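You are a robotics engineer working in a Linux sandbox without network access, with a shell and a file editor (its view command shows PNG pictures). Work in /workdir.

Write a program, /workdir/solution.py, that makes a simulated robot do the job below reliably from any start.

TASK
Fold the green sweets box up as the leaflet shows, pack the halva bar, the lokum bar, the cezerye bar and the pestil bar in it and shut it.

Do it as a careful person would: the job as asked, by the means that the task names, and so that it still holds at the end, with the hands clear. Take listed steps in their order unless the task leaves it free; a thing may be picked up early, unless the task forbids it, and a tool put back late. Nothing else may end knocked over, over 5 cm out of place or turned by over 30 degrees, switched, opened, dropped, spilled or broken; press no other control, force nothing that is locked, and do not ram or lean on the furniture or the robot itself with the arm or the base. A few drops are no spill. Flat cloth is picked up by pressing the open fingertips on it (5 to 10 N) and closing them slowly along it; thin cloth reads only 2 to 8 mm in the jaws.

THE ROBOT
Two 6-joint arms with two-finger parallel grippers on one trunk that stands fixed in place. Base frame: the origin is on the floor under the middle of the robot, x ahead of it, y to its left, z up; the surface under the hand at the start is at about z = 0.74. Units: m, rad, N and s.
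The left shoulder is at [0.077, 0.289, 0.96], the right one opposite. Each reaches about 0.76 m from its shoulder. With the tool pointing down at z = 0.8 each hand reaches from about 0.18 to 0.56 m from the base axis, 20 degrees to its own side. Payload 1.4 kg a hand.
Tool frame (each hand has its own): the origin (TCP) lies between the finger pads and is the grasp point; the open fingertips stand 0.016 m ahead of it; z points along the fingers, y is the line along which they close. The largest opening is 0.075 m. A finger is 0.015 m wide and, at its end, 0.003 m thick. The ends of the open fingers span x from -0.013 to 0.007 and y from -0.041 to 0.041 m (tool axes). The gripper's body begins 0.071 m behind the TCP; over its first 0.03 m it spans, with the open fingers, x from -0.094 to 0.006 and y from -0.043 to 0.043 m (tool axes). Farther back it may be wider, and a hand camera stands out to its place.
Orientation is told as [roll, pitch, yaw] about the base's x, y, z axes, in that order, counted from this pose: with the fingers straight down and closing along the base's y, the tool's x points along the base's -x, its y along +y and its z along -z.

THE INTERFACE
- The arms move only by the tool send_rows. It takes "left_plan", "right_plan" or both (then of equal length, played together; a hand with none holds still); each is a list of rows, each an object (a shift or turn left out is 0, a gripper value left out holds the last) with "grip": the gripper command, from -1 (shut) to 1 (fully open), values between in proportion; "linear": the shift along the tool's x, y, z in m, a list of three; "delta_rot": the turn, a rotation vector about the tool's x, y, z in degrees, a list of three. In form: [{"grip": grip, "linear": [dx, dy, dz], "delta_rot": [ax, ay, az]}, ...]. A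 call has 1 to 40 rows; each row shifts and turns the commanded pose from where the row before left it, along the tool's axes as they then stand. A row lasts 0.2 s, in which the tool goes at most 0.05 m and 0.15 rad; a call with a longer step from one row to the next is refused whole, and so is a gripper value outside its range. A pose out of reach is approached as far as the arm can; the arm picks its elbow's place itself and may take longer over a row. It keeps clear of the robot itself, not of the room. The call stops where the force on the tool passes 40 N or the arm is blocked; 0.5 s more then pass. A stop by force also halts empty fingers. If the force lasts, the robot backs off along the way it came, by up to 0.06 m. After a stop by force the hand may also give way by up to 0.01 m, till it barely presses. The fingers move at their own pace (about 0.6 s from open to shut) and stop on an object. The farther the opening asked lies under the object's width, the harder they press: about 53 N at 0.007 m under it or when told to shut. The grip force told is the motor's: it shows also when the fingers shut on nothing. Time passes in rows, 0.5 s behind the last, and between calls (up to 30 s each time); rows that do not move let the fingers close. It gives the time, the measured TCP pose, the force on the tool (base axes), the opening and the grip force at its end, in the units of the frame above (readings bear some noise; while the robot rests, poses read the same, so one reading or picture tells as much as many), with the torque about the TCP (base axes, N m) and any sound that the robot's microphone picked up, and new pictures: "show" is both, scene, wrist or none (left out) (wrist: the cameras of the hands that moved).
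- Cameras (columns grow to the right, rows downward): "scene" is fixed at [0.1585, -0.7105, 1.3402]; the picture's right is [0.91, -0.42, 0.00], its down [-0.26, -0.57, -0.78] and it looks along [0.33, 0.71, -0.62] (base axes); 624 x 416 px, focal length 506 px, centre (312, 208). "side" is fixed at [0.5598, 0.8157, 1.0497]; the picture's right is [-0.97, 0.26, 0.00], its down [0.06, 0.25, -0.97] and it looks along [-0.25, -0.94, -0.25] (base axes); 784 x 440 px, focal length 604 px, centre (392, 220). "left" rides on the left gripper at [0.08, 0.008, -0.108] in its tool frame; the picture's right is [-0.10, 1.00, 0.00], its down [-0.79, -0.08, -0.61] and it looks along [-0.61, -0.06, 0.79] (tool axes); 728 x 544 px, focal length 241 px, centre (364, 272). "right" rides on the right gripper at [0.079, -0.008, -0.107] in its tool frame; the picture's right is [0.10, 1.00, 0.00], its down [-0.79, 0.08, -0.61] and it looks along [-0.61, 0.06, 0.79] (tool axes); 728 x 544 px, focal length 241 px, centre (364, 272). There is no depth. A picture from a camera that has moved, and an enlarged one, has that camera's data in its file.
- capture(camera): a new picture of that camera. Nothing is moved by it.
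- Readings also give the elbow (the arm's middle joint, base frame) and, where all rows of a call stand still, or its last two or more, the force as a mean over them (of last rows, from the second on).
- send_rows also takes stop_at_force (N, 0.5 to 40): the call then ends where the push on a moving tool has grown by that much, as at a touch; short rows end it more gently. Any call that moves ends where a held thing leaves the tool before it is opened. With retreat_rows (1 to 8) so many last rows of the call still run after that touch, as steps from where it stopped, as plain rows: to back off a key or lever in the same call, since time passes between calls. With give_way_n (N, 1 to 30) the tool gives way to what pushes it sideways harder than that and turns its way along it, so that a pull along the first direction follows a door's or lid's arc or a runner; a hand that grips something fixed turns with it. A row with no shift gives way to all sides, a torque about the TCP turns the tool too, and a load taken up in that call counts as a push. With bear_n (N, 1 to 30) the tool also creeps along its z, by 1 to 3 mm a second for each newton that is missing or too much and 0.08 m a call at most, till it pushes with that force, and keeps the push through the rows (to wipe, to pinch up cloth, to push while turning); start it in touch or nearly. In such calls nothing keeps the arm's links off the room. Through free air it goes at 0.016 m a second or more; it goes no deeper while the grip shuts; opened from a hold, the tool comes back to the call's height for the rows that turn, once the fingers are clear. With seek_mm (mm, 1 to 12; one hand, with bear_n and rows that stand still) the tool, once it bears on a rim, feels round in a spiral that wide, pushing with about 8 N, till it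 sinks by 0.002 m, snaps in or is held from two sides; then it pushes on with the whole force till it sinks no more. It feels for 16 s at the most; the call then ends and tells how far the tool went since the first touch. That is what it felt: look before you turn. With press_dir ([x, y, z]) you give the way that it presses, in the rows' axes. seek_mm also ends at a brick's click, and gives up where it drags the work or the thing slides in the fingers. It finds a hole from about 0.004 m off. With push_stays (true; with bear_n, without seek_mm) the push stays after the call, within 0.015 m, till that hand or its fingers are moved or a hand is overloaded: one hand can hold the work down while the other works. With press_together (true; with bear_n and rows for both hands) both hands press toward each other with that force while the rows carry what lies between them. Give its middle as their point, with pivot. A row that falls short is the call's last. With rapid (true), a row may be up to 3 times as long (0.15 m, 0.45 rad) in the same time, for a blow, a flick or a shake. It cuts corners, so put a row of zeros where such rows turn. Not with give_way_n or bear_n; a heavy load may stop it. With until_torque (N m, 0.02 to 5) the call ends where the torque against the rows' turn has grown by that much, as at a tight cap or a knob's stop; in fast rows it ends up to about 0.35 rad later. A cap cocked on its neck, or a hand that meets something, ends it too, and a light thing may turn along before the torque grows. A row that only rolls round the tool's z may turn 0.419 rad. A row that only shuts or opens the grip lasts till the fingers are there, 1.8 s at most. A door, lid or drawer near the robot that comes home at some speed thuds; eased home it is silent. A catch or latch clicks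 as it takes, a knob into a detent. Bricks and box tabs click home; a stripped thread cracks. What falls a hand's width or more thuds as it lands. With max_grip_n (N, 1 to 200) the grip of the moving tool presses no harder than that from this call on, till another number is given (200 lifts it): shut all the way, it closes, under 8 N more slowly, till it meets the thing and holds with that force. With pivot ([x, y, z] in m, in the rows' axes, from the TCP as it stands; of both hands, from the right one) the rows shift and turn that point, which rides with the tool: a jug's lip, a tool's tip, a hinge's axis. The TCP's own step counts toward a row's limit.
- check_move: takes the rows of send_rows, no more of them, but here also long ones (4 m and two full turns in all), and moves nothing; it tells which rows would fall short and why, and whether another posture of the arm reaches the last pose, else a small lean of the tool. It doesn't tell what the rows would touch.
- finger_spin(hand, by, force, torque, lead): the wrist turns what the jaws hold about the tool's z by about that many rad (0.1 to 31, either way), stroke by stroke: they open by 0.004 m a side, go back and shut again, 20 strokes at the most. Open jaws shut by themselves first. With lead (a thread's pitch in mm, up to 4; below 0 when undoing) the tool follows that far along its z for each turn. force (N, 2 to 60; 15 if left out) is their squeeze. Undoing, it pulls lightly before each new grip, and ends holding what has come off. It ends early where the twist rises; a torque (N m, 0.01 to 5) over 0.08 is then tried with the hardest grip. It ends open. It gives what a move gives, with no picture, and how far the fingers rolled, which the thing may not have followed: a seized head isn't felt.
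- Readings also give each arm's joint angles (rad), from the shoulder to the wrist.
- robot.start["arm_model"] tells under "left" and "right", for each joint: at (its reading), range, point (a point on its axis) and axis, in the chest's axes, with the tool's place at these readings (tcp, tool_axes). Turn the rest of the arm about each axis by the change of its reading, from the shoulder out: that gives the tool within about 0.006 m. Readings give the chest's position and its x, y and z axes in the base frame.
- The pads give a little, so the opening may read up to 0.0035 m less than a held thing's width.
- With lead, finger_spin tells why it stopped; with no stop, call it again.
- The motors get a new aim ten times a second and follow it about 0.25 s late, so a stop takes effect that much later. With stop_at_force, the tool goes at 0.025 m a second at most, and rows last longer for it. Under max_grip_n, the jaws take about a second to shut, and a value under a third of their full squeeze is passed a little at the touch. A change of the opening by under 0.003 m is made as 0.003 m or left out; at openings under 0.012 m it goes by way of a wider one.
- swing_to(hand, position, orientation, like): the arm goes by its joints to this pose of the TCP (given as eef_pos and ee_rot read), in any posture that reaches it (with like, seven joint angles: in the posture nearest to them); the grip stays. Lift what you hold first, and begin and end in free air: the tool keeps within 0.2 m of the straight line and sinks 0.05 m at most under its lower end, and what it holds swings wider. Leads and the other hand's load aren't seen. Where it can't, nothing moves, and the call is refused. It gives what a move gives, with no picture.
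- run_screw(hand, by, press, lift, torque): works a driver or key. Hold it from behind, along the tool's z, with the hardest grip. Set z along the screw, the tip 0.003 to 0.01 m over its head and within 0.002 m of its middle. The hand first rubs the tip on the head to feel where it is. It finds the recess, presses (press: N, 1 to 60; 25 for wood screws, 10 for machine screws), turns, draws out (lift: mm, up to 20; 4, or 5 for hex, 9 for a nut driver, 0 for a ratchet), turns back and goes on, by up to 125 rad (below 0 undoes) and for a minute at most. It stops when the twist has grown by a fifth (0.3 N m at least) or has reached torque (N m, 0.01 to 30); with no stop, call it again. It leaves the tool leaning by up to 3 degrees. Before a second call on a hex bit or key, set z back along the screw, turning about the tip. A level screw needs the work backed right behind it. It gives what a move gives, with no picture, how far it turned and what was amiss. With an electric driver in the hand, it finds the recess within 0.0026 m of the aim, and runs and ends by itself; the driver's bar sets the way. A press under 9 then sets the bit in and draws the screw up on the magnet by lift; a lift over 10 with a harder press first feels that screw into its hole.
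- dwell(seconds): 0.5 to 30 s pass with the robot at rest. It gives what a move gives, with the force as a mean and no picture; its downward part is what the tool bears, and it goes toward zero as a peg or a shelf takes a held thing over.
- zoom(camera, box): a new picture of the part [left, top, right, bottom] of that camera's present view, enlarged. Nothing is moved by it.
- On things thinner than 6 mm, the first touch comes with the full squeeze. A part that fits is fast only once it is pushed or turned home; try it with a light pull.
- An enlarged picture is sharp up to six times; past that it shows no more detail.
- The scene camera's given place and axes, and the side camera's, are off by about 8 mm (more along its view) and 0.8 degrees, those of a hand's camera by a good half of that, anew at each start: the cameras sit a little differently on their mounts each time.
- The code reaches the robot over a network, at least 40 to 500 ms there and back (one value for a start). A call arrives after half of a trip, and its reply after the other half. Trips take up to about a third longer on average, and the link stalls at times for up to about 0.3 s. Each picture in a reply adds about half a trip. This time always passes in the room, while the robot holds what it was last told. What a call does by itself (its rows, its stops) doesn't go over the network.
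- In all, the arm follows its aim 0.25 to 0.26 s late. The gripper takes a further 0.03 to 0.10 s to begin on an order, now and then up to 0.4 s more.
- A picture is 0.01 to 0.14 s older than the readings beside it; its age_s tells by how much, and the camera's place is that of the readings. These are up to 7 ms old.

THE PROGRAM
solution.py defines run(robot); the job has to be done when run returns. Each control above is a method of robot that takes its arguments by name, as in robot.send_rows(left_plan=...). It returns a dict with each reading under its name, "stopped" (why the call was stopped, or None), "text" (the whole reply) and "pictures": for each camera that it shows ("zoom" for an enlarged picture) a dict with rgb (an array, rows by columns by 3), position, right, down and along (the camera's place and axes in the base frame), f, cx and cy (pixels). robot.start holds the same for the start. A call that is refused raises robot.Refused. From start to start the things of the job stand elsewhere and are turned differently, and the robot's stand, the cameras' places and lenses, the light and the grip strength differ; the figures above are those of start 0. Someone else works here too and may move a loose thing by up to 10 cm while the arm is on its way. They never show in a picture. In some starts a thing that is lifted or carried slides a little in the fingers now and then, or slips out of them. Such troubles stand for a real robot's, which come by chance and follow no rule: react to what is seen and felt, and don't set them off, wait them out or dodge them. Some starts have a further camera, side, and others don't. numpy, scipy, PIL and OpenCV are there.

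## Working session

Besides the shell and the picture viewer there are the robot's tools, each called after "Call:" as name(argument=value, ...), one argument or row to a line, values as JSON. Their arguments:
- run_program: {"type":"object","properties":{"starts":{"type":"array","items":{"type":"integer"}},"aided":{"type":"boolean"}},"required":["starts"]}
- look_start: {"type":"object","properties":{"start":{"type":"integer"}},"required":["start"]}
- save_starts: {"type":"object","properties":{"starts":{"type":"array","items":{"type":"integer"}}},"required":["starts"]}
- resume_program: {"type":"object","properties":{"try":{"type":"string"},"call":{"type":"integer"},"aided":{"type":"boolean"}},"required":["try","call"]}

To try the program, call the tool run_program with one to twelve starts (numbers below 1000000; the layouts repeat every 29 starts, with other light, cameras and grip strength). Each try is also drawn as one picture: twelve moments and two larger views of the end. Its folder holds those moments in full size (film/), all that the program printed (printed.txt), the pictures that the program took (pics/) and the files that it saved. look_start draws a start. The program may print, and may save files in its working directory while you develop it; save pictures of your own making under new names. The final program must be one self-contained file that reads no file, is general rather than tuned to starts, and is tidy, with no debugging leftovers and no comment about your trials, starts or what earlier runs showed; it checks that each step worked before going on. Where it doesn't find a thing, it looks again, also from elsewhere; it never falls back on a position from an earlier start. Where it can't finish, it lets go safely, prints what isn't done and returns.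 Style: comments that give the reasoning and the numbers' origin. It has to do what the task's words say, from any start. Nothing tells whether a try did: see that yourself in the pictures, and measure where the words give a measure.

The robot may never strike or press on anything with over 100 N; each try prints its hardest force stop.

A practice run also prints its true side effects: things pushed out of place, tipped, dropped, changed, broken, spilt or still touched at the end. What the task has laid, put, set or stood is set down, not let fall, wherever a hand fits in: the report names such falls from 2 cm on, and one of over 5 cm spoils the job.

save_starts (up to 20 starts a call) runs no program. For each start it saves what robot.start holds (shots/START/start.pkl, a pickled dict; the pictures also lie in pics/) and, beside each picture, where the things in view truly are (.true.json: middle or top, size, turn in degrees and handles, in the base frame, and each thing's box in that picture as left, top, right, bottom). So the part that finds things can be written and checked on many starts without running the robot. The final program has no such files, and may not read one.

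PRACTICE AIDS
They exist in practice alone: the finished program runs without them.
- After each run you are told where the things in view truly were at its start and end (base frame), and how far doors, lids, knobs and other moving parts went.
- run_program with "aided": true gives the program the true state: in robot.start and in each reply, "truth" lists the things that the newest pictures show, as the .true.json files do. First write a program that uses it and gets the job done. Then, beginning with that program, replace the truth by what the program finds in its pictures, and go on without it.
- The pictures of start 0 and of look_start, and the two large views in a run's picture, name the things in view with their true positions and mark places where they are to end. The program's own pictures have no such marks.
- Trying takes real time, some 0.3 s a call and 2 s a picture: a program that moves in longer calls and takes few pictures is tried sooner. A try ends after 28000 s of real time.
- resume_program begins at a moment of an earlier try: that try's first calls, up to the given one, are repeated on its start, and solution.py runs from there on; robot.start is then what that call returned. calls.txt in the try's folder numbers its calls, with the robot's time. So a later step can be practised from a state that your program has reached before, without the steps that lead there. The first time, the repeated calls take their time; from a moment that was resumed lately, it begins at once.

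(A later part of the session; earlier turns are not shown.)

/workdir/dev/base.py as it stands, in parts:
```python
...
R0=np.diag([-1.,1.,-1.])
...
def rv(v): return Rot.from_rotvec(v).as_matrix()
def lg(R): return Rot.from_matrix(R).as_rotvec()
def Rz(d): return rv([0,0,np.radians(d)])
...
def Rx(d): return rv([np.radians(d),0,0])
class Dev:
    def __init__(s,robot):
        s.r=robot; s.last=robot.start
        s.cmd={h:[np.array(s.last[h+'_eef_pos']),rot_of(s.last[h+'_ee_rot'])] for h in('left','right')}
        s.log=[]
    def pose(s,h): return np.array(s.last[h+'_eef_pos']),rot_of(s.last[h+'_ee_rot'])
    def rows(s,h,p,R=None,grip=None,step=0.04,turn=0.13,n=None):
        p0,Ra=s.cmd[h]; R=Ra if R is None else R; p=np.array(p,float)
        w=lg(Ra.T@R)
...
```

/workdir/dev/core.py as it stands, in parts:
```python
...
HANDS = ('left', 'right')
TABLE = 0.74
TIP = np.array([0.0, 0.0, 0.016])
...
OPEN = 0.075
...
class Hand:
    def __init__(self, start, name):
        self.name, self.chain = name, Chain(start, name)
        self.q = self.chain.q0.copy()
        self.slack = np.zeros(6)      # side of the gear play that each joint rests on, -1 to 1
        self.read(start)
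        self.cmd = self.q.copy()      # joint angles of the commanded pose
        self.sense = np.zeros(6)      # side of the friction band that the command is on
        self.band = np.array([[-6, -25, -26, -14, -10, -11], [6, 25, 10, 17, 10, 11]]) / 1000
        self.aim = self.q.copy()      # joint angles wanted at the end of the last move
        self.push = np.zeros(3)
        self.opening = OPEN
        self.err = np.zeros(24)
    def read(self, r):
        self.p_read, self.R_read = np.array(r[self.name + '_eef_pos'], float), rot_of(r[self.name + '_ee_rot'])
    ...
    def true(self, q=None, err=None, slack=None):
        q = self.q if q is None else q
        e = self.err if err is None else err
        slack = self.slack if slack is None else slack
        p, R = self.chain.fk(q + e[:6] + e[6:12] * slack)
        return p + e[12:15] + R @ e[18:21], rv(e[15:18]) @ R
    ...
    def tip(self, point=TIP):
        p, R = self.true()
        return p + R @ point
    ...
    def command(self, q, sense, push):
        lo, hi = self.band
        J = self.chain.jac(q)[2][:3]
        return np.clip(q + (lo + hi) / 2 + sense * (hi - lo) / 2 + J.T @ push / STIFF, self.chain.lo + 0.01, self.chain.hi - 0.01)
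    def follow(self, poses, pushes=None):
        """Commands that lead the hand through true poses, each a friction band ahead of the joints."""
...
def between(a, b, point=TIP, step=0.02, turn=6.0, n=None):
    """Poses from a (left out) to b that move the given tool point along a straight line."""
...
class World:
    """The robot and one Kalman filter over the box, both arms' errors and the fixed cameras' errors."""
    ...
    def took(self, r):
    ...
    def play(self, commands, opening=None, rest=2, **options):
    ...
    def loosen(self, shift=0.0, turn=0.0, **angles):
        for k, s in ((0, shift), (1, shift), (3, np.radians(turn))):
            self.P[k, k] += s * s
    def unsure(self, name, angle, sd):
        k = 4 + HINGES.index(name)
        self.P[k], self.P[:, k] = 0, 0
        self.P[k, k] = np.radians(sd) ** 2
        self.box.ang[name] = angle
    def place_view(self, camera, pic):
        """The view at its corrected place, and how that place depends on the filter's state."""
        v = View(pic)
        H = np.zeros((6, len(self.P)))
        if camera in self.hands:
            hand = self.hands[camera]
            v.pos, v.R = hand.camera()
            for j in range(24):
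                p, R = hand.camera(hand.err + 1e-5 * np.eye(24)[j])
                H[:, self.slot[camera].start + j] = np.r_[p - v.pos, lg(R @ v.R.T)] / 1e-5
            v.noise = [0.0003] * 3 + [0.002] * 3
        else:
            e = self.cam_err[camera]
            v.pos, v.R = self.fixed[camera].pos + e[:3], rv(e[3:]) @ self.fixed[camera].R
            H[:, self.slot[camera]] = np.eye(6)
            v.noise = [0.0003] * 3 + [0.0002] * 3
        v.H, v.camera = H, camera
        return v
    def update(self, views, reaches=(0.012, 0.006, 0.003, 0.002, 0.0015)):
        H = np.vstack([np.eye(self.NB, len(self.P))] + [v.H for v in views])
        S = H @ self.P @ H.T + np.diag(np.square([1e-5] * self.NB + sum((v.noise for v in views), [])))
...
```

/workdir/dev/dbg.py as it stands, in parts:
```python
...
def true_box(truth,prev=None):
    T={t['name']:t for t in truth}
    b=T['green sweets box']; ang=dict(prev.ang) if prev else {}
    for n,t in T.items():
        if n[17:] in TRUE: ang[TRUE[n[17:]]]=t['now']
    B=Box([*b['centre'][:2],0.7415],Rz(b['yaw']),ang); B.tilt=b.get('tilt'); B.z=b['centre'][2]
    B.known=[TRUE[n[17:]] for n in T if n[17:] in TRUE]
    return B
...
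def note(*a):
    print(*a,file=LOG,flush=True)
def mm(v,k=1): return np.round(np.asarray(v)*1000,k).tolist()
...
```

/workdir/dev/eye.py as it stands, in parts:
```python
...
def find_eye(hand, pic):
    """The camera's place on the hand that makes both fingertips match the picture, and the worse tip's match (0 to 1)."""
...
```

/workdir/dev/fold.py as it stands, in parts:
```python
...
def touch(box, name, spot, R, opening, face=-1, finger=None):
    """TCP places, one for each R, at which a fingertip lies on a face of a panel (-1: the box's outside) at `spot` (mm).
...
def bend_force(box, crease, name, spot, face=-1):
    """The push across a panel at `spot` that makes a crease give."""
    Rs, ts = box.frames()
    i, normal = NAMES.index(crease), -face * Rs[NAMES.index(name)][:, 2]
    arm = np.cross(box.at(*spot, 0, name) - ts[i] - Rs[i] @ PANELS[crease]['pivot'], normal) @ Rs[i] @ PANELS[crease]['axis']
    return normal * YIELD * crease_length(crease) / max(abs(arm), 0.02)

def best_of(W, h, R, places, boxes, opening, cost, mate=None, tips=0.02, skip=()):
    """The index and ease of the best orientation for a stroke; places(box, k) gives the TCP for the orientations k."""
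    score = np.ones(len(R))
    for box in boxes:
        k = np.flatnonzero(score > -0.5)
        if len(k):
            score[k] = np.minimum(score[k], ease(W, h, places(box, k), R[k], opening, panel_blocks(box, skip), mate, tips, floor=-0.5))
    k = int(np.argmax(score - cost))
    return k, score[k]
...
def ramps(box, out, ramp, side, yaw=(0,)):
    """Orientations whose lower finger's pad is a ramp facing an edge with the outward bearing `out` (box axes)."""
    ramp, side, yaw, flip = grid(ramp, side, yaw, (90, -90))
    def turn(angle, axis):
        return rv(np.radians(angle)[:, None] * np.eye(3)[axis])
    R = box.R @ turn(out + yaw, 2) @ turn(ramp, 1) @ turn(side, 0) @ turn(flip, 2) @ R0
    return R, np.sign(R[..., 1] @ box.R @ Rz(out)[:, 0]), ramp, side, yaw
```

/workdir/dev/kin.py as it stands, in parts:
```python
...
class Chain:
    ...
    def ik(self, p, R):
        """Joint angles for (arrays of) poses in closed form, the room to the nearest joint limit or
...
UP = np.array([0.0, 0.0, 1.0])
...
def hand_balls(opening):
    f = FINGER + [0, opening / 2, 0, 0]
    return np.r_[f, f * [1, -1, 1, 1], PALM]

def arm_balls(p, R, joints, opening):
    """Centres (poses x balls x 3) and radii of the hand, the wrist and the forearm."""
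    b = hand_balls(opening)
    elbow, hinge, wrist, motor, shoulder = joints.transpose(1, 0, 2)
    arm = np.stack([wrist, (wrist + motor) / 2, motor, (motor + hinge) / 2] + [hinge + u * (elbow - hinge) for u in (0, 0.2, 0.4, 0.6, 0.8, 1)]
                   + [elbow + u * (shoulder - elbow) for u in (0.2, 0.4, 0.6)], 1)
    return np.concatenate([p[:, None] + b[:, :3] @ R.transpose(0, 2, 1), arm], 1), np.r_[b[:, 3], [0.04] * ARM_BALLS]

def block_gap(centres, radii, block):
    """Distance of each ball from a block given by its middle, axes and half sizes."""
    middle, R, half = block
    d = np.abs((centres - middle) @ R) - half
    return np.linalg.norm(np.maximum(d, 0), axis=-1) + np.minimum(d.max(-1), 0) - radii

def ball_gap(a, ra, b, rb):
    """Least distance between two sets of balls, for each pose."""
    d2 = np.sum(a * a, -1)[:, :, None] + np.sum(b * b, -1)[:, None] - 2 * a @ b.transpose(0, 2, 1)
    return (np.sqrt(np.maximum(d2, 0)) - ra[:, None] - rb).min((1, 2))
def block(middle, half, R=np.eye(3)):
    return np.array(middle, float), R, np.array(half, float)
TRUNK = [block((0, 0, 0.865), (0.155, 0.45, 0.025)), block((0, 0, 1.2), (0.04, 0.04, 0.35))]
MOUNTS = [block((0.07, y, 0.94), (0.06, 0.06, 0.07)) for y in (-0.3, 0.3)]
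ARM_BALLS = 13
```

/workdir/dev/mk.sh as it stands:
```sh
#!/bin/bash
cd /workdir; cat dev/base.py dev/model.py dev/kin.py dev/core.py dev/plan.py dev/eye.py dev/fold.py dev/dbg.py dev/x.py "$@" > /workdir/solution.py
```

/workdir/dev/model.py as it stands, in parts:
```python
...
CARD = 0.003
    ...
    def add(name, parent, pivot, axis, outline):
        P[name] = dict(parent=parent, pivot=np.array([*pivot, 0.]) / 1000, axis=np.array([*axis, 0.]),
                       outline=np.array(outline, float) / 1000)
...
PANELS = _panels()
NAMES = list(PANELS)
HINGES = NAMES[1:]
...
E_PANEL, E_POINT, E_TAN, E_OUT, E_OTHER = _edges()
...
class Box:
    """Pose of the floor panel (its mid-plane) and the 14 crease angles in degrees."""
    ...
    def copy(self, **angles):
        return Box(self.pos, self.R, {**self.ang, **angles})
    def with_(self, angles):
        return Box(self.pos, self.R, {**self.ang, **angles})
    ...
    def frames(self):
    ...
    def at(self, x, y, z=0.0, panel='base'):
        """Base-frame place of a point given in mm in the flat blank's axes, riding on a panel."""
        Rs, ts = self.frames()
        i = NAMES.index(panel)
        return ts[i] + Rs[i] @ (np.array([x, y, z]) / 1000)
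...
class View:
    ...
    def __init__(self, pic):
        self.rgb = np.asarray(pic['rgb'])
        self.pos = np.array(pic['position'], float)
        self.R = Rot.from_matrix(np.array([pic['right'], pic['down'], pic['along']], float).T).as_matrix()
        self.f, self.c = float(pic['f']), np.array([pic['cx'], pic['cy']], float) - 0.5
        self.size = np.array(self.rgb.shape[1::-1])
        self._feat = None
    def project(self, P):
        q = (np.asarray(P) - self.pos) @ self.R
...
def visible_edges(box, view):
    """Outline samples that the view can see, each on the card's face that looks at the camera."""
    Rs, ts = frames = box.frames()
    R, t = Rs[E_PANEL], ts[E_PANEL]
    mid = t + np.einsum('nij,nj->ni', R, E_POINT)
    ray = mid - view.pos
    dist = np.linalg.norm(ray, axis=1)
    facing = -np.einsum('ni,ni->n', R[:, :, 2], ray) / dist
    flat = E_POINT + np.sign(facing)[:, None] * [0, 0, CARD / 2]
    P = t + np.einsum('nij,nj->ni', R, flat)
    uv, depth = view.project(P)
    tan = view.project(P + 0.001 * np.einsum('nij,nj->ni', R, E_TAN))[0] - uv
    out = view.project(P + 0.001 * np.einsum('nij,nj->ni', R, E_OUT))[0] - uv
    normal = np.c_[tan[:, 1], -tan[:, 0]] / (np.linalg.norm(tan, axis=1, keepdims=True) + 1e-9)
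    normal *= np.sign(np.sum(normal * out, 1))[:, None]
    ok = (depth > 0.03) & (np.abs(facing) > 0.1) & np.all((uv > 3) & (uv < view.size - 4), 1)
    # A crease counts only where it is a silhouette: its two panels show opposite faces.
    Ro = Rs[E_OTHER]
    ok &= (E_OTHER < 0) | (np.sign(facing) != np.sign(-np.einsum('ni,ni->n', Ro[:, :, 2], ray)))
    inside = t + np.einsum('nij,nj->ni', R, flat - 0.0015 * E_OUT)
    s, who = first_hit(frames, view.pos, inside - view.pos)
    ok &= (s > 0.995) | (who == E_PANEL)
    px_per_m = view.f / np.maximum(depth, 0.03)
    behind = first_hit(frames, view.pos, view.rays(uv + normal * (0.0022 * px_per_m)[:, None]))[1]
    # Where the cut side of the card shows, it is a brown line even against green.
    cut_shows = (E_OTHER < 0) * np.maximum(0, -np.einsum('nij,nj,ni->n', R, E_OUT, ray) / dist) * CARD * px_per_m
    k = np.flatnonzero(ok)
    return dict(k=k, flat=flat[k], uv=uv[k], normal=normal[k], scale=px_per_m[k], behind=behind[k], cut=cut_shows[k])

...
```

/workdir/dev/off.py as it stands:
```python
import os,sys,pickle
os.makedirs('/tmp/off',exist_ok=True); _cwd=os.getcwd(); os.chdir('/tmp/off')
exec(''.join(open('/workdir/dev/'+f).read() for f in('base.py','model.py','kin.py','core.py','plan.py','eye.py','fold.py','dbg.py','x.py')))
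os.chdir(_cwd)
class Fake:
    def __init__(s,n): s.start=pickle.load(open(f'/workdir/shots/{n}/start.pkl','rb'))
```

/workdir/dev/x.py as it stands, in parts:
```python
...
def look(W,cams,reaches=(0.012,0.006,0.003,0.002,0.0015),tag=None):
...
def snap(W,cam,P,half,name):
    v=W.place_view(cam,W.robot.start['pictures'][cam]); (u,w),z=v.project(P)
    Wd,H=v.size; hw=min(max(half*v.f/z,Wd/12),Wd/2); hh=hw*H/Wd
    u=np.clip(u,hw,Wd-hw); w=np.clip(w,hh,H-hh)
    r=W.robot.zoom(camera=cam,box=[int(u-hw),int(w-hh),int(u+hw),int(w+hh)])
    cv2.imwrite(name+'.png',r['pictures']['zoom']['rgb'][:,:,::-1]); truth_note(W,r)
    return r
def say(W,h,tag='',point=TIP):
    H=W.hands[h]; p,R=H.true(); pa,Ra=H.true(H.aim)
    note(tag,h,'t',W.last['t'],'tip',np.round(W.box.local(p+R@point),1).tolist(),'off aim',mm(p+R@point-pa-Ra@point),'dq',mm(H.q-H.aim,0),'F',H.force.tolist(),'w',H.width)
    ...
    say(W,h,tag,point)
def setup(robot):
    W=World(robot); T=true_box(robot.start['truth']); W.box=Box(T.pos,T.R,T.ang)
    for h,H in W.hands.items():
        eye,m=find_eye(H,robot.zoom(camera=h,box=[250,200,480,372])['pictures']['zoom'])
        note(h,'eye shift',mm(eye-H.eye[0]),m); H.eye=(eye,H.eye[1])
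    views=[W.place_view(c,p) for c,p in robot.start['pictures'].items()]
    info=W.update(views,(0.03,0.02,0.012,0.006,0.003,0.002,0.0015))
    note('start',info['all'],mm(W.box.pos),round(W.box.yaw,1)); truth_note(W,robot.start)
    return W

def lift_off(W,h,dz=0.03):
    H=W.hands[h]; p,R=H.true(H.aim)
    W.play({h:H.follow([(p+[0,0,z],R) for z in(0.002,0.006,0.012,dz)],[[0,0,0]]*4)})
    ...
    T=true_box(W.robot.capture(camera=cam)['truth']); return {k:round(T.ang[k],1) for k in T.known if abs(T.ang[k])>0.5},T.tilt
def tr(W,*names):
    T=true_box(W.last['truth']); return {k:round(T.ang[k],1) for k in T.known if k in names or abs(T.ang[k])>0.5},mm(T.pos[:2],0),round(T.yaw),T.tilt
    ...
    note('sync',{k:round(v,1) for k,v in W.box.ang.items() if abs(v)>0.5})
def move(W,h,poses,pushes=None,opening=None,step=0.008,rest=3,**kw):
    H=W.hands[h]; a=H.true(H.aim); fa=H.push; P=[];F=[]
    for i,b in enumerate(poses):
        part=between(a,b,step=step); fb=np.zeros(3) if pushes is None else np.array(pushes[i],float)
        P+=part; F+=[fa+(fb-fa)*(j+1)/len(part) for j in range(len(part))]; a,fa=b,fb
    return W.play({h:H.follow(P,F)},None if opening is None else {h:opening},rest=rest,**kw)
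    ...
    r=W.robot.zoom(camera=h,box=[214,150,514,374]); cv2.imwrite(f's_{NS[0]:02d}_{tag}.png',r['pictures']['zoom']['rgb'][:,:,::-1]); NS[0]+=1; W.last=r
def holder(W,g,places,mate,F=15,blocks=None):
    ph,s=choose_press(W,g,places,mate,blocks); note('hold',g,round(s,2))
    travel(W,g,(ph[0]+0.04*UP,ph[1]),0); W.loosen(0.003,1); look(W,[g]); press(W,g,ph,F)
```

```bash
cd /workdir; cat > dev/plan.py <<'E'
# ---------------------------------------------------------------- choosing poses and ways
class Trouble(Exception):
    """A step that can't be done as planned."""

def other(h):
    return HANDS[h == 'left']

def panel_blocks(box):
    """A thin block for each panel that stands off the table."""
    out = {}
    for name, R, t in zip(NAMES, *box.frames()):
        ring = PANELS[name]['outline']
        lo, hi = ring.min(0), ring.max(0)
        if (ring @ R[2, :2] + t[2]).max() > box.pos[2] + 0.003:
            out[name] = t + R[:, :2] @ (lo + hi) / 2, R, np.r_[(hi - lo) / 2, CARD / 2]
    return out

def shape_of(W, h, poses=None, opening=None):
    """The balls of an arm at the given poses, or as it stands."""
    hand = W.hands[h]
    p, R = map(np.array, zip(*(poses or [hand.true()])))
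    return arm_balls(p, R, hand.chain.ik(p, R)[2], hand.width if opening is None else opening)
NOBODY = np.zeros((0, 1, 3)), np.zeros(1)

def ease(W, h, p, R, opening, box=None, mate=None, touching=(), floor=-1.0):
    """How well each pose suits: 1 and more is roomy, under 0 it is out of reach or meets something.
    The fingers may meet the panels and things named in `touching`; poses under `floor` aren't worked out further."""
    def eased(x):
        return np.minimum(x, 1 + 0.1 * (np.minimum(x, 4) - 1))
    _, room, joints = W.hands[h].chain.ik(p, R)
    score = eased((room - 0.03) / 0.2)
    k = np.flatnonzero(score > floor)
    if len(k) == 0:
        return score
    c, r = arm_balls(p[k], R[k], joints[k], opening)
    depth = np.r_[TIP[2] - hand_balls(opening)[:, 2], [1] * ARM_BALLS]
    # The margin wanted grows from the fingertips, whose place is known best, to the body of the hand.
    margin = np.clip(0.003 + 0.1 * depth, 0, 0.012)
    gap = np.where(depth > 0.02, c[..., 2] - r - TABLE - CARD, 1)
    low, high = c.min((0, 1)) - 0.09, c.max((0, 1)) + 0.09
    for name, b in {**TRUNK, **W.things, **panel_blocks(box or W.box)}.items():
        size = np.abs(b[1]) @ b[2]
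        if np.all(b[0] + size > low) and np.all(b[0] - size < high):
            counts = depth > 0.045 if name in touching else depth < 1 if name == h else True
            gap = np.minimum(gap, np.where(counts, block_gap(c, r, b), 1))
    score[k] = np.minimum(score[k], eased((gap / margin).min(1)))
    mc, mr = shape_of(W, other(h)) if mate is None else mate
    body = depth > 0.06
    for one in mc:
        near = score[k] > floor
        if near.any():
            # The robot itself refuses to go on at up to 8 mm between the bodies of its arms.
            gap = np.minimum(ball_gap(c[near][:, body], r[body], one[None], mr) - 0.006, ball_gap(c[near][:, ~body][:, ::3], r[~body][::3], one[None], mr) - 0.004)
            score[k[near]] = np.minimum(score[k[near]], eased(gap / 0.014))
    return score

JOINT_REACH = np.array([1, 1, 1, 0.7, 0.6, 0.35])   # how far a joint's turn moves the hand, roughly
def dense(qs, step=0.025):
    out = [qs[0][None]]
    for a, b in zip(qs, qs[1:]):
        n = int(np.max(np.abs(b - a) * JOINT_REACH) / step) + 1
        out.append(a + (b - a) * np.arange(1, n + 1)[:, None] / n)
    return np.concatenate(out)

def find_way(W, h, goal, opening, mate=None):
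    """Joint waypoints from where the hand is to a pose, or None: the shortest clear way over a lazily checked roadmap."""
    hand = W.hands[h]
    chain, start = hand.chain, hand.true(hand.aim)
    ends = np.array([chain.ik(*start)[0], chain.ik(*goal)[0]])
    def worth(qs):
        return ease(W, h, *chain.poses(qs), opening, mate=mate)
    at_ends = worth(ends)
    def clear(qs):
        # Near its two ends the way need not be better than they are.
        away = np.abs((qs[:, None] - ends) * JOINT_REACH).max(2)
        return worth(qs) >= np.minimum(0.9, (at_ends - 0.25 + 6 * away).min(1))
    if at_ends[1] < -0.5:
        return None
    if clear(dense(ends)).all():
        return ends
    rng = np.random.default_rng(0)
    nodes = [ends]
    for p, R in (start, goal):
        back = rng.uniform(0.01, 0.14, (50, 1)) * (rng.uniform(0, 1, (50, 1)) * (UP + R[:, 2]) - R[:, 2] + rng.normal(0, 0.25, (50, 3)))
        nodes.append(chain.ik(p + back, np.tile(R, (50, 1, 1)))[0])
    u = rng.uniform(0, 1, (200, 1))
    nodes.append(u * ends[0] + (1 - u) * ends[1] + rng.normal(0, 1, (200, 6)) * [0.35, 0.3, 0.3, 0.25, 0.25, 0.4] + [-0.15, -0.2, 0, 0, 0, 0])
    nodes = np.concatenate(nodes)
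    nodes = np.r_[ends, nodes[2:][clear(nodes[2:]) & np.all((nodes[2:] > chain.lo) & (nodes[2:] < chain.hi), 1)]]
    # Long hops are dear, as they are less likely to be clear.
    length = np.linalg.norm((nodes[:, None] - nodes) * JOINT_REACH, axis=2) ** 1.3 + 0.05
    checked = set()
    for _ in range(150):
        dist, before = dijkstra(length, indices=0, return_predecessors=True)
        if np.isinf(dist[1]):
            break
        way = [1]
        while way[-1]:
            way.append(before[way[-1]])
        for a, b in zip(way, way[1:]):
            if (a, b) not in checked:
                if not clear(dense(nodes[[a, b]])).all():
                    length[a, b] = length[b, a] = 0
                    break
                checked.add((a, b))
        else:
            return nodes[way[::-1]]
    return None

def follow_way(W, h, way, opening):
    hand = W.hands[h]
    qs = dense(way, 0.08)[1:]
    before = hand.q.copy()
    if abs(opening - hand.opening) > 0.002:
        W.play({}, {h: opening})
    if not W.play({h: hand.follow(list(zip(*hand.chain.poses(qs))), np.zeros((len(qs), 3)))}, rest=3):
        raise Trouble('the way was blocked')
    # A free move shows how far each joint trails its command.
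    for j in np.flatnonzero((np.abs(hand.q - before) > 0.03) & (np.abs(hand.sense) == 1)):
        k = int(hand.sense[j] > 0)
        hand.band[k, j] += 0.3 * np.clip(hand.cmd[j] - hand.q[j] - hand.band[k, j], -0.02, 0.02)

def travel(W, h, goal, opening):
    """Go to a pose through free air; the other hand makes room if it must."""
    let_go(W, h)
    way = find_way(W, h, goal, opening)
    if way is None:
        park(W, other(h))
        way = find_way(W, h, goal, opening)
    if way is None:
        raise Trouble('no clear way')
    follow_way(W, h, way, opening)

def move(W, h, poses, pushes=None, opening=None, step=0.008, **options):
    """Straight lines through true poses, with the force that the hand is to exert at each."""
    hand = W.hands[h]
    a, fa, path, forces = hand.true(hand.aim), hand.push, [], []
    for i, b in enumerate(poses):
        part, fb = between(a, b, step=step), np.zeros(3) if pushes is None else np.array(pushes[i], float)
        path += part
        forces += [fa + (fb - fa) * (j + 1) / len(part) for j in range(len(part))]
        a, fa = b, fb
    return W.play({h: hand.follow(path, forces)}, None if opening is None else {h: opening}, rest=3, **options)

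def let_go(W, h):
    """Take a pressing hand off the card: straight up, or it drags the box along."""
    hand = W.hands[h]
    if hand.holds:
        p, R = hand.true(hand.aim)
        hand.holds = None
        move(W, h, [(p + 0.002 * UP, R), (p + 0.008 * UP, R), (p + 0.012 * UP - 0.015 * R[:, 2], R)])
        W.loosen(0.002, 1)

def leaning(lean, toward, spin):
    """Tool axes with the hand leaning by `lean` toward the bearing `toward`, camera first at bearing `spin` (degrees)."""
    lean, toward, spin = np.broadcast_arrays(*map(np.radians, (lean, toward, spin)))
    axis = np.stack([-np.sin(toward), np.cos(toward), 0 * toward], -1)
    return rv(axis * lean[..., None]) @ rv((spin - np.pi)[..., None] * UP) @ R0

def grid(*ranges):
    return [g.ravel() for g in np.meshgrid(*ranges, indexing='ij')]

def lowest_corner(R, opening=0.0):
    """The point of the fingertips that meets a level surface first."""
    down = -R[..., 2, :]
    return np.stack([0.0005 + 0.0055 * np.clip(down[..., 0] * 10, -1, 1), (opening / 2 + 0.0023) * np.clip(down[..., 1] * 10, -1, 1), 0 * down[..., 0] + TIP[2]], -1)

def park(W, h):
    let_go(W, h)
    s = 1 if h == 'left' else -1
    for x, y, z in ((0.30, 0.30, 0.93), (0.28, 0.38, 0.97), (0.32, 0.24, 1.0)):
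        way = find_way(W, h, (np.array([x, s * y, z]), leaning(15, 180 - s * 20, 180 - s * 20)), W.hands[h].opening)
        if way is not None:
            return follow_way(W, h, way, W.hands[h].opening)
    raise Trouble('no way back')
E
python3 - <<'E'
import re
s=open('/workdir/dev/kin.py').read()
a=s.index('TRUNK = ['); b=s.index('ARM_BALLS = 13')
s=s[:a]+'''TRUNK = {'plate': block((0, 0, 0.865), (0.155, 0.45, 0.025)), 'post': block((0, 0, 1.2), (0.04, 0.04, 0.35)),
         'left': block((0.07, 0.3, 0.94), (0.06, 0.06, 0.07)), 'right': block((0.07, -0.3, 0.94), (0.06, 0.06, 0.07))}
'''+s[b:]
open('/workdir/dev/kin.py','w').write(s)
s=open('/workdir/dev/base.py').read()
s=s[:s.index('class Dev')].replace("R0=np","from scipy.sparse.csgraph import dijkstra\nR0=np")
open('/workdir/dev/base.py','w').write(s)
s=open('/workdir/dev/core.py').read()
s=s.replace("        self.opening = OPEN\n","        self.opening = OPEN\n        self.holds = None             # the panel that it presses on the table\n")
s=s.replace("""                break
        return r
    def shift_state""","""                return False
        return True
    def shift_state""")
s=s.replace("        v.H, v.camera = H, camera\n","""        v.H, v.camera = H, camera
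        balls = [shape_of(self, h) for h in HANDS]
        v.balls = np.concatenate([c[0] for c, _ in balls]), np.concatenate([r for _, r in balls])
""")
open('/workdir/dev/core.py','w').write(s)
s=open('/workdir/dev/model.py').read()
s=s.replace("        self._feat = None\n    def project","        self._feat, self.balls = None, (np.zeros((0, 3)), np.zeros(0))\n    def hidden(self, P):\n        \"\"\"Whether an arm is in the way of each point.\"\"\"\n        c, r = self.balls[0] - self.pos, self.balls[1] + 0.003\n        far = np.linalg.norm(c, axis=1) > r + 0.03\n        c, r, d = c[far], r[far], np.linalg.norm(P - self.pos, axis=1, keepdims=True)\n        along = (P - self.pos) / d @ c.T\n        return np.any((along > 0) & (along < d) & (np.sum(c * c, 1) - along ** 2 < r * r), 1)\n    def project")
s=s.replace("    ok &= (s > 0.995) | (who == E_PANEL)\n","    ok &= ((s > 0.995) | (who == E_PANEL)) & ~view.hidden(P)\n")
open('/workdir/dev/model.py','w').write(s)
s=open('/workdir/dev/fold.py').read()
s=s[:s.index('def best_of')]+'''def turns(angles, axis):
    return rv(np.radians(angles)[:, None] * np.eye(3)[axis])

def apply(R, v):
    return (R @ v[..., None])[..., 0]

# ---------------------------------------------------------------- a stroke of one hand while the other holds
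class Stroke:
    """A move in many variants. keys(box, k) lists its steps for the variants k as (TCP, tool axes, force, box);
    the first is in free air. `touching` names the panels that the fingers are meant to meet."""
    def __init__(self, keys, cost, opening, touching):
        self.keys, self.cost, self.opening, self.touching = keys, cost, opening, touching
    def rate(self, W, h, box, count=60):
        """The best variants for a hand, with their ease less their cost; reach sifts them before clearance does."""
        k = np.arange(len(self.cost))
        keys = self.keys(box, k)
        keys = [keys[i] for i in sorted({*np.linspace(0, len(keys) - 1, 7).astype(int), 1})]
        room = np.min([W.hands[h].chain.ik(p, R)[1] for p, R, _, _ in keys], 0)
        score = np.minimum((room - 0.03) / 0.2, 1.3)
        for p, R, _, state in keys:
            k = np.flatnonzero(score > -0.3)
            if len(k):
                score[k] = np.minimum(score[k], ease(W, h, p[k], R[k], self.opening, state, NOBODY, self.touching, -0.3))
        k = np.argsort(self.cost - score)[:count]
        return [(score[i] - self.cost[i], h, i) for i in k if score[i] > 0.15]
    def steps(self, box, i):
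        return [(p[0], R[0], np.broadcast_to(push, p.shape)[0], state) for p, R, push, state in self.keys(box, np.array([i]))]

def press_poses(W, h, places, states, mate):
    """Poses of the shut fingers on these places (listed best first), best first, each with its worth."""
    i, lean, toward, spin = grid(np.arange(len(places)), (12, 26, 38, 50), np.arange(0, 360, 30), np.arange(0, 360, 24))
    R = leaning(lean, toward, spin)
    p = np.array(places)[i] - apply(R, lowest_corner(R))
    cost = 0.002 * lean + 0.04 * i
    score = np.minimum((W.hands[h].chain.ik(p, R)[1] - 0.03) / 0.2, 1.3)
    for box, who in [(states[0], (mate[0][::max(1, len(mate[0]) - 1)], mate[1]))] + [(b, NOBODY) for b in states[1:]] + [(states[0], mate)]:
        k = np.flatnonzero(score > 0.15)
        k = k[np.argsort((cost - score)[k])]
        if who is mate:
            score[k[150:]], k = 0, k[:150]
        if len(k):
            score[k] = np.minimum(score[k], ease(W, h, p[k], R[k], 0.0, box, who, floor=0.15))
    return [(score[k] - cost[k], (p[k], R[k])) for k in np.argsort(cost - score)[:4] if score[k] > 0.15]

def press(W, h, pose, panel, force):
    """Come down on a panel from just above, looking first, and keep it pressed on the table."""
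    before = W.box
    look(W, [h])
    p, R = carried(pose, before, W.box)
    move(W, h, [(p + 0.004 * UP, R), (p, R), (p, R), (p, R)], np.outer([0, 0.2, 0.6, 1], -force * UP))
    W.hands[h].holds = panel
    W.loosen(0.002, 1)

def carried(pose, before, after):
    """A pose that has moved with the box."""
    Q = after.R @ before.R.T
    return after.pos + Q @ (pose[0] - before.pos), Q @ pose[1]

def get_ready(W, stroke, panel, spots, force):
    """Bring one hand to the stroke's start and set the other on `panel` at one of the spots. Gives hand and variant."""
    options = sorted(sum((stroke.rate(W, h, W.box) for h in HANDS), []), reverse=True)
    best = None
    for worth, h, i in options[:1] + options[2:40:5]:
        if best and worth < best[0] + 0.1:
            break
        steps, g = stroke.steps(W.box, i), other(h)
        some = [steps[j] for j in np.linspace(0, len(steps) - 1, 6).astype(int)]
        mate, states = shape_of(W, h, [s[:2] for s in some], stroke.opening), [s[3] for s in some[::2]] + [steps[-3][3]]
        if panel is None:
            best = worth, h, i, None
            break
        if W.hands[g].holds == panel:
            p, R = W.hands[g].true()
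            stays = min(ease(W, g, p[None] + 0.004 * UP, R[None], 0.0, b, mate)[0] for b in states)
            if stays > 0.7 and min(np.linalg.norm(W.box.at(*s) - W.hands[g].tip()) for s in spots) < 0.025:
                way = find_way(W, h, steps[0][:2], stroke.opening)
                if way is not None:
                    follow_way(W, h, way, stroke.opening)
                    note('READY', h, i, round(worth, 2), 'holder stays', round(stays, 2))
                    return h, i
        poses = press_poses(W, g, [W.box.at(*s, 1.5) for s in spots], states, mate)
        if poses and (not best or min(worth, poses[0][0]) > best[0]):
            best = min(worth, poses[0][0]), h, i, poses
    if not best:
        raise Trouble('out of reach')
    worth, h, i, poses = best
    note('READY', h, i, round(worth, 2))
    g = other(h)
    let_go(W, g)
    steps = stroke.steps(W.box, i)
    if panel is None and min(ease(W, h, p[None], R[None], stroke.opening, b, touching=stroke.touching)[0] for p, R, _, b in steps[::2]) < min(worth, 0.8):
        park(W, g)
    travel(W, h, steps[0][:2], stroke.opening)
    if panel is None:
        return h, i
    for _, (p, R) in poses:
        way = find_way(W, g, (p + 0.02 * UP, R), 0.0)
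        if way is not None:
            follow_way(W, g, way, 0.0)
            press(W, g, (p, R), panel, force)
            return h, i
    raise Trouble('no way for the holding hand')

def push_stroke(box, name, spots, path, creases, face=-1, touching=()):
    """Shut fingertips push a panel through `path`, a list of crease angles, and back off along it."""
    j, lean, toward, spin = grid(np.arange(len(spots)), (8, 22, 36, 48), np.arange(0, 360, 30), np.arange(0, 360, 24))
    R_all = box.R.T @ leaning(lean, toward, spin)
    def keys(box, k):
        R, out = box.R @ R_all[k], []
        for angles, crease in zip(path, creases):
            b = box.with_(angles)
            p, push = np.zeros((len(k), 3)), np.zeros((len(k), 3))
            for n, spot in enumerate(spots):
                m = j[k] == n
                if m.any():
                    p[m], push[m] = touch(b, name, spot, R[m], 0.0, face), bend_force(b, crease, name, spot, face) if crease else 0
            out.append((p, R, push, b))
        def off(key):
            p, R, _, b = key
            away = face * b.frames()[0][NAMES.index(name)][:, 2]
            away[2] = max(away[2], 0)
            return [(p + 0.007 * away, R, np.zeros(3), b), (p + 0.009 * away - 0.03 * R[..., 2], R, np.zeros(3), b)]
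        return off(out[0])[::-1] + out + off(out[-1])
    # The finger should lie close to the panel's face, so that it pushes near the spot all the way.
    normals = np.array([face * box.R.T @ box.with_(a).frames()[0][NAMES.index(name)][:, 2] for a in path])
    over = np.maximum(R_all[..., 2] @ normals.T, 0).max(1)
    return Stroke(keys, 0.003 * lean + 0.05 * j + 0.3 * over, 0.0, (name, *touching))

def lift_stroke(box, crease, name, edges, out, rise, follow, ramps, firm=1.0, chain={}):
    """The pad of one finger pushes against the cut edge of a panel that lies (nearly) flat and lifts it by friction."""
    opening, flat = 0.025, follow > 0
    j, ramp, side, flip = grid(np.arange(len(edges)), ramps, np.arange(-40, 41, 8), (90, -90))
    R_all = Rz(out) @ turns(ramp, 1) @ turns(side, 0) @ turns(flip, 2) @ R0
    finger = np.sign(R_all[..., 1] @ Rz(out)[:, 0])
    corner = np.c_[0.0005 - 0.0055 * np.clip(R_all[:, 2, 0] * 10, -1, 1), finger * opening / 2, 0 * ramp + TIP[2]]
    def keys(box, k):
        R, o, i = box.R @ R_all[k], box.R @ Rz(out)[:, 0], NAMES.index(name)
        def edge(b):
            return np.array([b.at(*e, -1.5, name) for e in edges])[j[k]]
        # The fingertip stands on the table; the card's lower corner meets its pad this far up.
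        tilt = np.radians(ramp[k])[:, None]
        under = np.maximum(edge(box)[:, 2:] - (box.pos[2] - CARD / 2) - 0.003 * np.abs(np.sin(tilt)), 0)
        grip = apply(R, corner[k]) + np.minimum(under, 0.012) * (UP + np.tan(tilt) * o) - flat * 0.003 * np.maximum(np.sin(tilt), 0) * UP
        steps = []
        for a in np.linspace(0, rise, int(rise / 5) + 1):
            b = box.with_({crease: box.ang[crease] + a, **{n: box.ang[n] + share * min(a, 16) for n, share in chain.items()}})
            Rp = b.frames()[0][i]
            Q = rv(follow * lg(Rp @ box.frames()[0][i].T))
            across = bend_force(b, crease, name, edges[0])
            inward = -Rp @ Rz(out)[:, 0]
            # Friction carries about half the push; the push is turned 19 degrees from the contact's normal at most.
            angle = np.radians(np.minimum(19 + (not flat) * (ramp[k] + b.ang[crease] - 4), 80))[:, None]
            steps.append((edge(b) - grip @ Q.T, Q @ R, across * min(a / 12, 1) + inward * firm * np.linalg.norm(across) / np.tan(angle) + 1.5 * UP, b))
        p0, (p1, R1, _, b) = steps[0][0], steps[-1]
        rest = box.with_({crease: max(b.ang[crease] - SPRING, box.ang[crease])})
        first = steps[0][2] - 1.5 * UP
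        return ([(p0 + 0.008 * o + 0.022 * UP, R, np.zeros(3), box), (p0 + 0.005 * o, R, -2 * UP, box), (p0, R, -2 * UP - 5 * o, box),
                 (p0 - 0.001 * o, R, first - 2 * UP - 2 * o, box)] + [(p - 0.002 * o, R, push, b) for p, R, push, b in steps[1:]]
                + [(p1 + 0.004 * o, R1, np.zeros(3), b), (p1 + 0.016 * o, R1, np.zeros(3), rest), (p1 + 0.02 * o + 0.02 * UP, R1, np.zeros(3), rest)])
    return Stroke(keys, 0.004 * np.abs(side) + 0.03 * j + 0.015 * np.abs(ramp - ramps[0]), opening, (name, crease))
SPRING = 16.0
'''
open('/workdir/dev/fold.py','w').write(s)
s=open('/workdir/dev/x.py').read()
a=s.index('def say'); b=s.index('def setup'); c=s.index('def lift_off'); d=s.index('def tr(W')
s=s[:a]+s[b:c]+s[d:]
a=s.index('def move('); b=s.index('NS=[0]'); c=s.index('def holder')
s=s[:a]+s[b:c]
open('/workdir/dev/x.py','w').write(s)
E
cat dev/x.py | tail -22
```

```text
    cv2.imwrite(name+'.png',r['pictures']['zoom']['rgb'][:,:,::-1]); truth_note(W,r)
    return r
def setup(robot):
    W=World(robot); T=true_box(robot.start['truth']); W.box=Box(T.pos,T.R,T.ang)
    for h,H in W.hands.items():
        eye,m=find_eye(H,robot.zoom(camera=h,box=[250,200,480,372])['pictures']['zoom'])
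        note(h,'eye shift',mm(eye-H.eye[0]),m); H.eye=(eye,H.eye[1])
    views=[W.place_view(c,p) for c,p in robot.start['pictures'].items()]
    info=W.update(views,(0.03,0.02,0.012,0.006,0.003,0.002,0.0015))
    note('start',info['all'],mm(W.box.pos),round(W.box.yaw,1)); truth_note(W,robot.start)
    return W

def tr(W,*names):
    T=true_box(W.last['truth']); return {k:round(T.ang[k],1) for k in T.known if k in names or abs(T.ang[k])>0.5},mm(T.pos[:2],0),round(T.yaw),T.tilt
def sync(W):
    for cam in ('scene','left','right'):
        T=true_box(W.robot.capture(camera=cam)['truth'])
        for k in T.known: W.unsure(k,T.ang[k],0.5)
    note('sync',{k:round(v,1) for k,v in W.box.ang.items() if abs(v)>0.5})
NS=[0]
def shot(W,h,tag):
    r=W.robot.zoom(camera=h,box=[214,150,514,374]); cv2.imwrite(f's_{NS[0]:02d}_{tag}.png',r['pictures']['zoom']['rgb'][:,:,::-1]); NS[0]+=1; W.last=r
```

```bash
cd /workdir; head -5 runs/023_start20/calls.txt | cut -c1-200; ls runs/023_start20/pics | sed -n 9,16p | tr '\n' ' '
cat > dev/x.py <<'E'
class Counted:
    def __init__(s,r,n=0): s.r,s.n,s.start,s.Refused=r,n,r.start,r.Refused
    def __getattr__(s,k):
        def f(**kw):
            s.n+=1; return getattr(s.r,k)(**kw)
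        return f
def freeze(W):
    d={k:v for k,v in W.__dict__.items() if k not in('robot','hands','fixed','box','last')}
    d['box']=(W.box.pos,W.box.R,W.box.ang); d['fixed']={c:(v.pos,v.R,v.f,v.c,v.size) for c,v in W.fixed.items()}
    d['hands']={h:{**H.__dict__,'chain':H.chain.__dict__} for h,H in W.hands.items()}
    return d
def thaw(d,robot=None):
    def mk(cls,dd):
        o=cls.__new__(cls); o.__dict__.update(dd); return o
    W=mk(World,d); W.robot=robot; W.last=getattr(robot,'start',None); W.box=Box(*d['box'])
    W.fixed={c:mk(View,dict(pos=v[0],R=v[1],f=v[2],c=v[3],size=v[4],_feat=None)) for c,v in d['fixed'].items()}
    W.hands={h:mk(Hand,{**H,'chain':mk(Chain,H['chain'])}) for h,H in d['hands'].items()}
    return W
def save(W,tag):
    pickle.dump((freeze(W),W.robot.n),open(f'state_{tag}.pkl','wb')); note('SAVE',tag,'call',W.robot.n,'t',W.last['t'])
def load(robot,path):
    d,n=pickle.load(open(path,'rb')); return thaw(d,Counted(robot,n))
def known_truth(replies):
    T=None; kn=set()
    for r in replies:
        if 'truth' in r:
            try: T=true_box(r['truth'],T); kn|=set(T.known)
            except KeyError: pass
    if T is not None: T.known=kn
    return T
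def look(W,cams,reaches=(0.012,0.006,0.003,0.002,0.0015),tag=None):
    rs=[]; ns=[]
    for c in cams:
        rs.append(W.took(W.robot.capture(camera=c))); ns.append((c,W.robot.n))
    T=known_truth(rs)
    pickle.dump((freeze(W),ns,reaches,None if T is None else (T.pos,T.R,{k:T.ang[k] for k in T.known})),open(f'look_{ns[0][1]:04d}.pkl','wb'))
    views=[W.place_view(c,r['pictures'][c]) for c,r in zip(cams,rs)]
    info=W.update(views,reaches); b=W.box
    if T is None: note('look',ns[0][1],cams,info['all'],mm(b.pos),round(b.yaw,1),{k:round(v) for k,v in b.ang.items() if abs(v)>1.5})
    else: note('look',ns[0][1],*cams,info['all'],'off',mm(b.pos-T.pos,0),round(b.yaw-T.yaw),' '.join(f'{k} {b.ang[k]:.0f}/{T.ang[k]:.0f}' for k in HINGES if k in T.known and abs(b.ang[k]-T.ang[k])>2))
    W.true=None if T is None else {k:T.ang[k] for k in T.known}
    return info
def setup(robot):
    W=World(Counted(robot)); T=true_box(robot.start['truth']); W.box=Box(T.pos,T.R,T.ang)
    for h,H in W.hands.items():
        eye,m=find_eye(H,W.robot.zoom(camera=h,box=[250,200,480,372])['pictures']['zoom'])
        H.eye=(eye,H.eye[1])
    views=[W.place_view(c,p) for c,p in robot.start['pictures'].items()]
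    W.update(views,(0.03,0.02,0.012,0.006,0.003,0.002,0.0015))
    return W
def truth_now(W,tag=''):
    rs=[W.robot.capture(camera=c) for c in ('scene','left','right')]; T=known_truth(rs)
    note('TRUE',tag,W.robot.n,' '.join(f'{k} {T.ang[k]:.1f}' for k in HINGES if k in T.known and abs(T.ang[k])>0.5),mm(T.pos[:2],0),round(T.yaw),T.tilt)
    return T
def sync(W):
    if W.true:
        for k,v in W.true.items():
            if abs(W.box.ang[k]-v)>2: W.unsure(k,v,1.0)
E
cat > dev/job.py <<'E'

# ---------------------------------------------------------------- folding
def perform(W, stroke, panel, spots, force=20, settle=True, tail=3):
    h, i = get_ready(W, stroke, panel, spots, force)
    hand = W.hands[h]
    W.loosen(0.002, 1)
    look(W, [h]); sync(W)
    steps = stroke.steps(W.box, i)
    poses, pushes = [s[:2] for s in steps], [s[2] for s in steps]
    done = move(W, h, poses[:-tail], pushes[:-tail], step=0.005)
    for _ in range(3 * (done and settle)):
        way = pushes[-tail - 1] / np.linalg.norm(pushes[-tail - 1])
        lag = (hand.true(hand.aim)[0] - hand.true()[0]) @ way
        note('  lag', mm(lag), 'F', np.round(hand.force @ way, 1))
        if lag < 0.0015:
            break
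        move(W, h, [poses[-tail - 1]], [hand.push + way * min(300 * lag, 2.5)])
    truth_now(W, 'peak')
    move(W, h, poses[-tail:], pushes[-tail:])
    return h, steps[-tail - 1][3]

def observe(W, guesses):
    for n, (a, sd) in guesses.items():
        W.unsure(n, a, sd)
    W.loosen(0.004, 1.5)
    look(W, [*HANDS, *W.fixed]); sync(W)
    note('  now', ' '.join(f'{k} {v:.1f}' for k, v in W.box.ang.items() if abs(v) > 1))

def arc(crease, a0, a1, top=None):
    up = np.linspace(a0, a1, int(abs(a1 - a0) / 10) + 2)
    back = a1 - np.sign(a1 - a0) * np.array([9, SPRING + 2])
    return [{crease: a} for a in [*up, *back]], [None] + [crease] * (len(up) - 1) + [None] * 2

MIDDLE = [(0, 0), (35, 0), (-35, 0), (0, 30), (0, -30), (60, 20), (-60, 20)]
def raise_panel(W, crease, name, edges, out, panel, spots, chain={}):
    for _ in range(4):
        a = W.box.ang[crease]
        if a > 33:
            return
        flat = a < 3
        note('LIFT', crease, round(a, 1))
        stroke = lift_stroke(W.box, crease, name, edges, out, 27 if flat else 58 - a, 0.8 * flat, (5, 0, -5) if flat else (14, 22, 6), chain=chain)
        h, peak = perform(W, stroke, panel, spots, settle=False)
        observe(W, {crease: (peak.ang[crease] - SPRING, 8)})
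    raise Trouble('would not lift')

def push_to(W, crease, name, spots, target, panel, holds):
    note('PUSH', crease, round(W.box.ang[crease], 1), target)
    stroke = push_stroke(W.box, name, spots, *arc(crease, W.box.ang[crease], target + SPRING))
    perform(W, stroke, panel, holds, 15, tail=4)
    observe(W, {crease: (target, 6)})
E
cat > dev/e15.py <<'E'
def run(robot):
    W=setup(robot)
    W.things['leaflet']=block((0.72,-0.15,0.87),(0.1,0.25,0.13))
    for t,s in (('+',1),('-',-1)):
        raise_panel(W,'side'+t,'side'+t,[(s*141.5,y) for y in(0,-25,25,-45,45)],90-90*s,'base',MIDDLE)
        save(W,'lifted'+t)
        push_to(W,'side'+t,'side'+t,[(s*131,y) for y in(0,-35,35)],90,'base',MIDDLE)
        save(W,'side'+t)
    for t,s in (('+',1),('-',-1)):
        push_to(W,'fear'+t,'fear'+t,[(s*120,-105)],90,'base',MIDDLE)
        push_to(W,'bear'+t,'bear'+t,[(s*120,100)],90,'base',MIDDLE)
    save(W,'ears')
    raise_panel(W,'front','inner',[(0,-159.9)],-90,'base',MIDDLE,chain={'top':0.7,'inner':0.6})
    save(W,'front')
E
sed -i "s/'dbg.py','x.py'/'job.py','dbg.py','x.py'/" dev/off.py; sed -i 's#dev/fold.py dev/dbg.py#dev/fold.py dev/job.py dev/dbg.py#' dev/mk.sh; dev/mk.sh dev/e15.py
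cat > dev/t12.py <<'E'
exec(open('/workdir/dev/off.py').read())
W=World(Fake(20)); T=Box((0.354,-0.071,0.7415),np.eye(3)); W.box=T
W.things['leaflet']=block((0.72,-0.15,0.87),(0.1,0.25,0.13))
def test(tag,st):
    t0=time.time(); o=sorted(sum((st.rate(W,h,W.box) for h in HANDS),[]),reverse=True); t1=time.time()
    if not o: print(tag,'none'); return
    w,h,i=o[0]; steps=st.steps(W.box,i); some=[steps[j] for j in np.linspace(0,len(steps)-1,6).astype(int)]
    ps=press_poses(W,other(h),[W.box.at(*s,1.5) for s in MIDDLE],[s[3] for s in some[::2]],shape_of(W,h,[s[:2] for s in some],st.opening))
    print(tag,h,round(w,2),len(o),'hold',[round(p[0],2) for p in ps],round(t1-t0,1),round(time.time()-t1,1),np.round(steps[1][1][:,2],2))
for t,s in (('+',1),('-',-1)):
    test('lift'+t,lift_stroke(W.box,'side'+t,'side'+t,[(s*141.5,y) for y in(0,-25,25,-45,45)],90-90*s,27,0.8,(5,0,-5)))
    W.box=W.box.with_({'side'+t:9})
    test('lift2'+t,lift_stroke(W.box,'side'+t,'side'+t,[(s*141.5,y) for y in(0,-25,25,-45,45)],90-90*s,49,0,(14,22,6)))
    W.box=W.box.with_({'side'+t:40})
    test('push'+t,push_stroke(W.box,'side'+t,[(s*131,y) for y in(0,-35,35)],*arc('side'+t,40,106)))
    W.box=W.box.with_({'side'+t:90})
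for t,s in (('+',1),('-',-1)):
    for n,y in(('fear',-105),('bear',100)):
        test(n+t,push_stroke(W.box,n+t,[(s*120,y)],*arc(n+t,0,106))); W.box=W.box.with_({n+t:90})
E
python3 dev/t12.py
```

```text
1 0.1 s zoom
2 0.4 s zoom
3 3.3 s send_rows
4 10.1 s send_rows
5 10.2 s capture
001_zoom.json 001_zoom.png 002_zoom.json 002_zoom.png 006_left.json 006_left.png 011_right.json 011_right.png lift+ right 0.99 91 hold [np.float64(1.05), np.float64(1.05), np.float64(1.04), np.float64(1.03)] 0.1 0.6 [ 0.09  0.   -1.  ]
lift2+ left 0.74 54 hold [np.float64(1.15), np.float64(1.15), np.float64(1.15), np.float64(1.12)] 0.1 0.7 [-0.08 -0.64 -0.76]
push+ right 0.84 120 hold [np.float64(1.15), np.float64(1.12), np.float64(1.09), np.float64(1.09)] 1.0 0.5 [ 0.    0.14 -0.99]
lift- right 0.95 120 hold [np.float64(0.51), np.float64(0.47), np.float64(0.44), np.float64(0.41)] 0.1 0.3 [ 0.  0. -1.]
lift2- right 0.42 90 hold [np.float64(1.01), np.float64(1.0), np.float64(0.99), np.float64(0.98)] 0.1 0.4 [ 0.1  -0.   -0.99]
push- right 0.76 99 hold [np.float64(0.32)] 1.1 0.5 [-0.14  0.   -0.99]
fear+ right 1.17 83 hold [np.float64(0.99), np.float64(0.96), np.float64(0.96), np.float64(0.96)] 0.6 0.5 [ 0.    0.14 -0.99]
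bear+ left 1.13 120 hold [np.float64(0.95), np.float64(0.94), np.float64(0.93), np.float64(0.93)] 0.6 0.6 [ 0.12 -0.07 -0.99]
fear- right 1.14 86 hold [np.float64(0.87), np.float64(0.86), np.float64(0.83), np.float64(0.81)] 0.5 0.5 [-0.07  0.12 -0.99]
bear- right 1.14 120 hold [] 0.6 0.3 [ 0.    0.14 -0.99]
```

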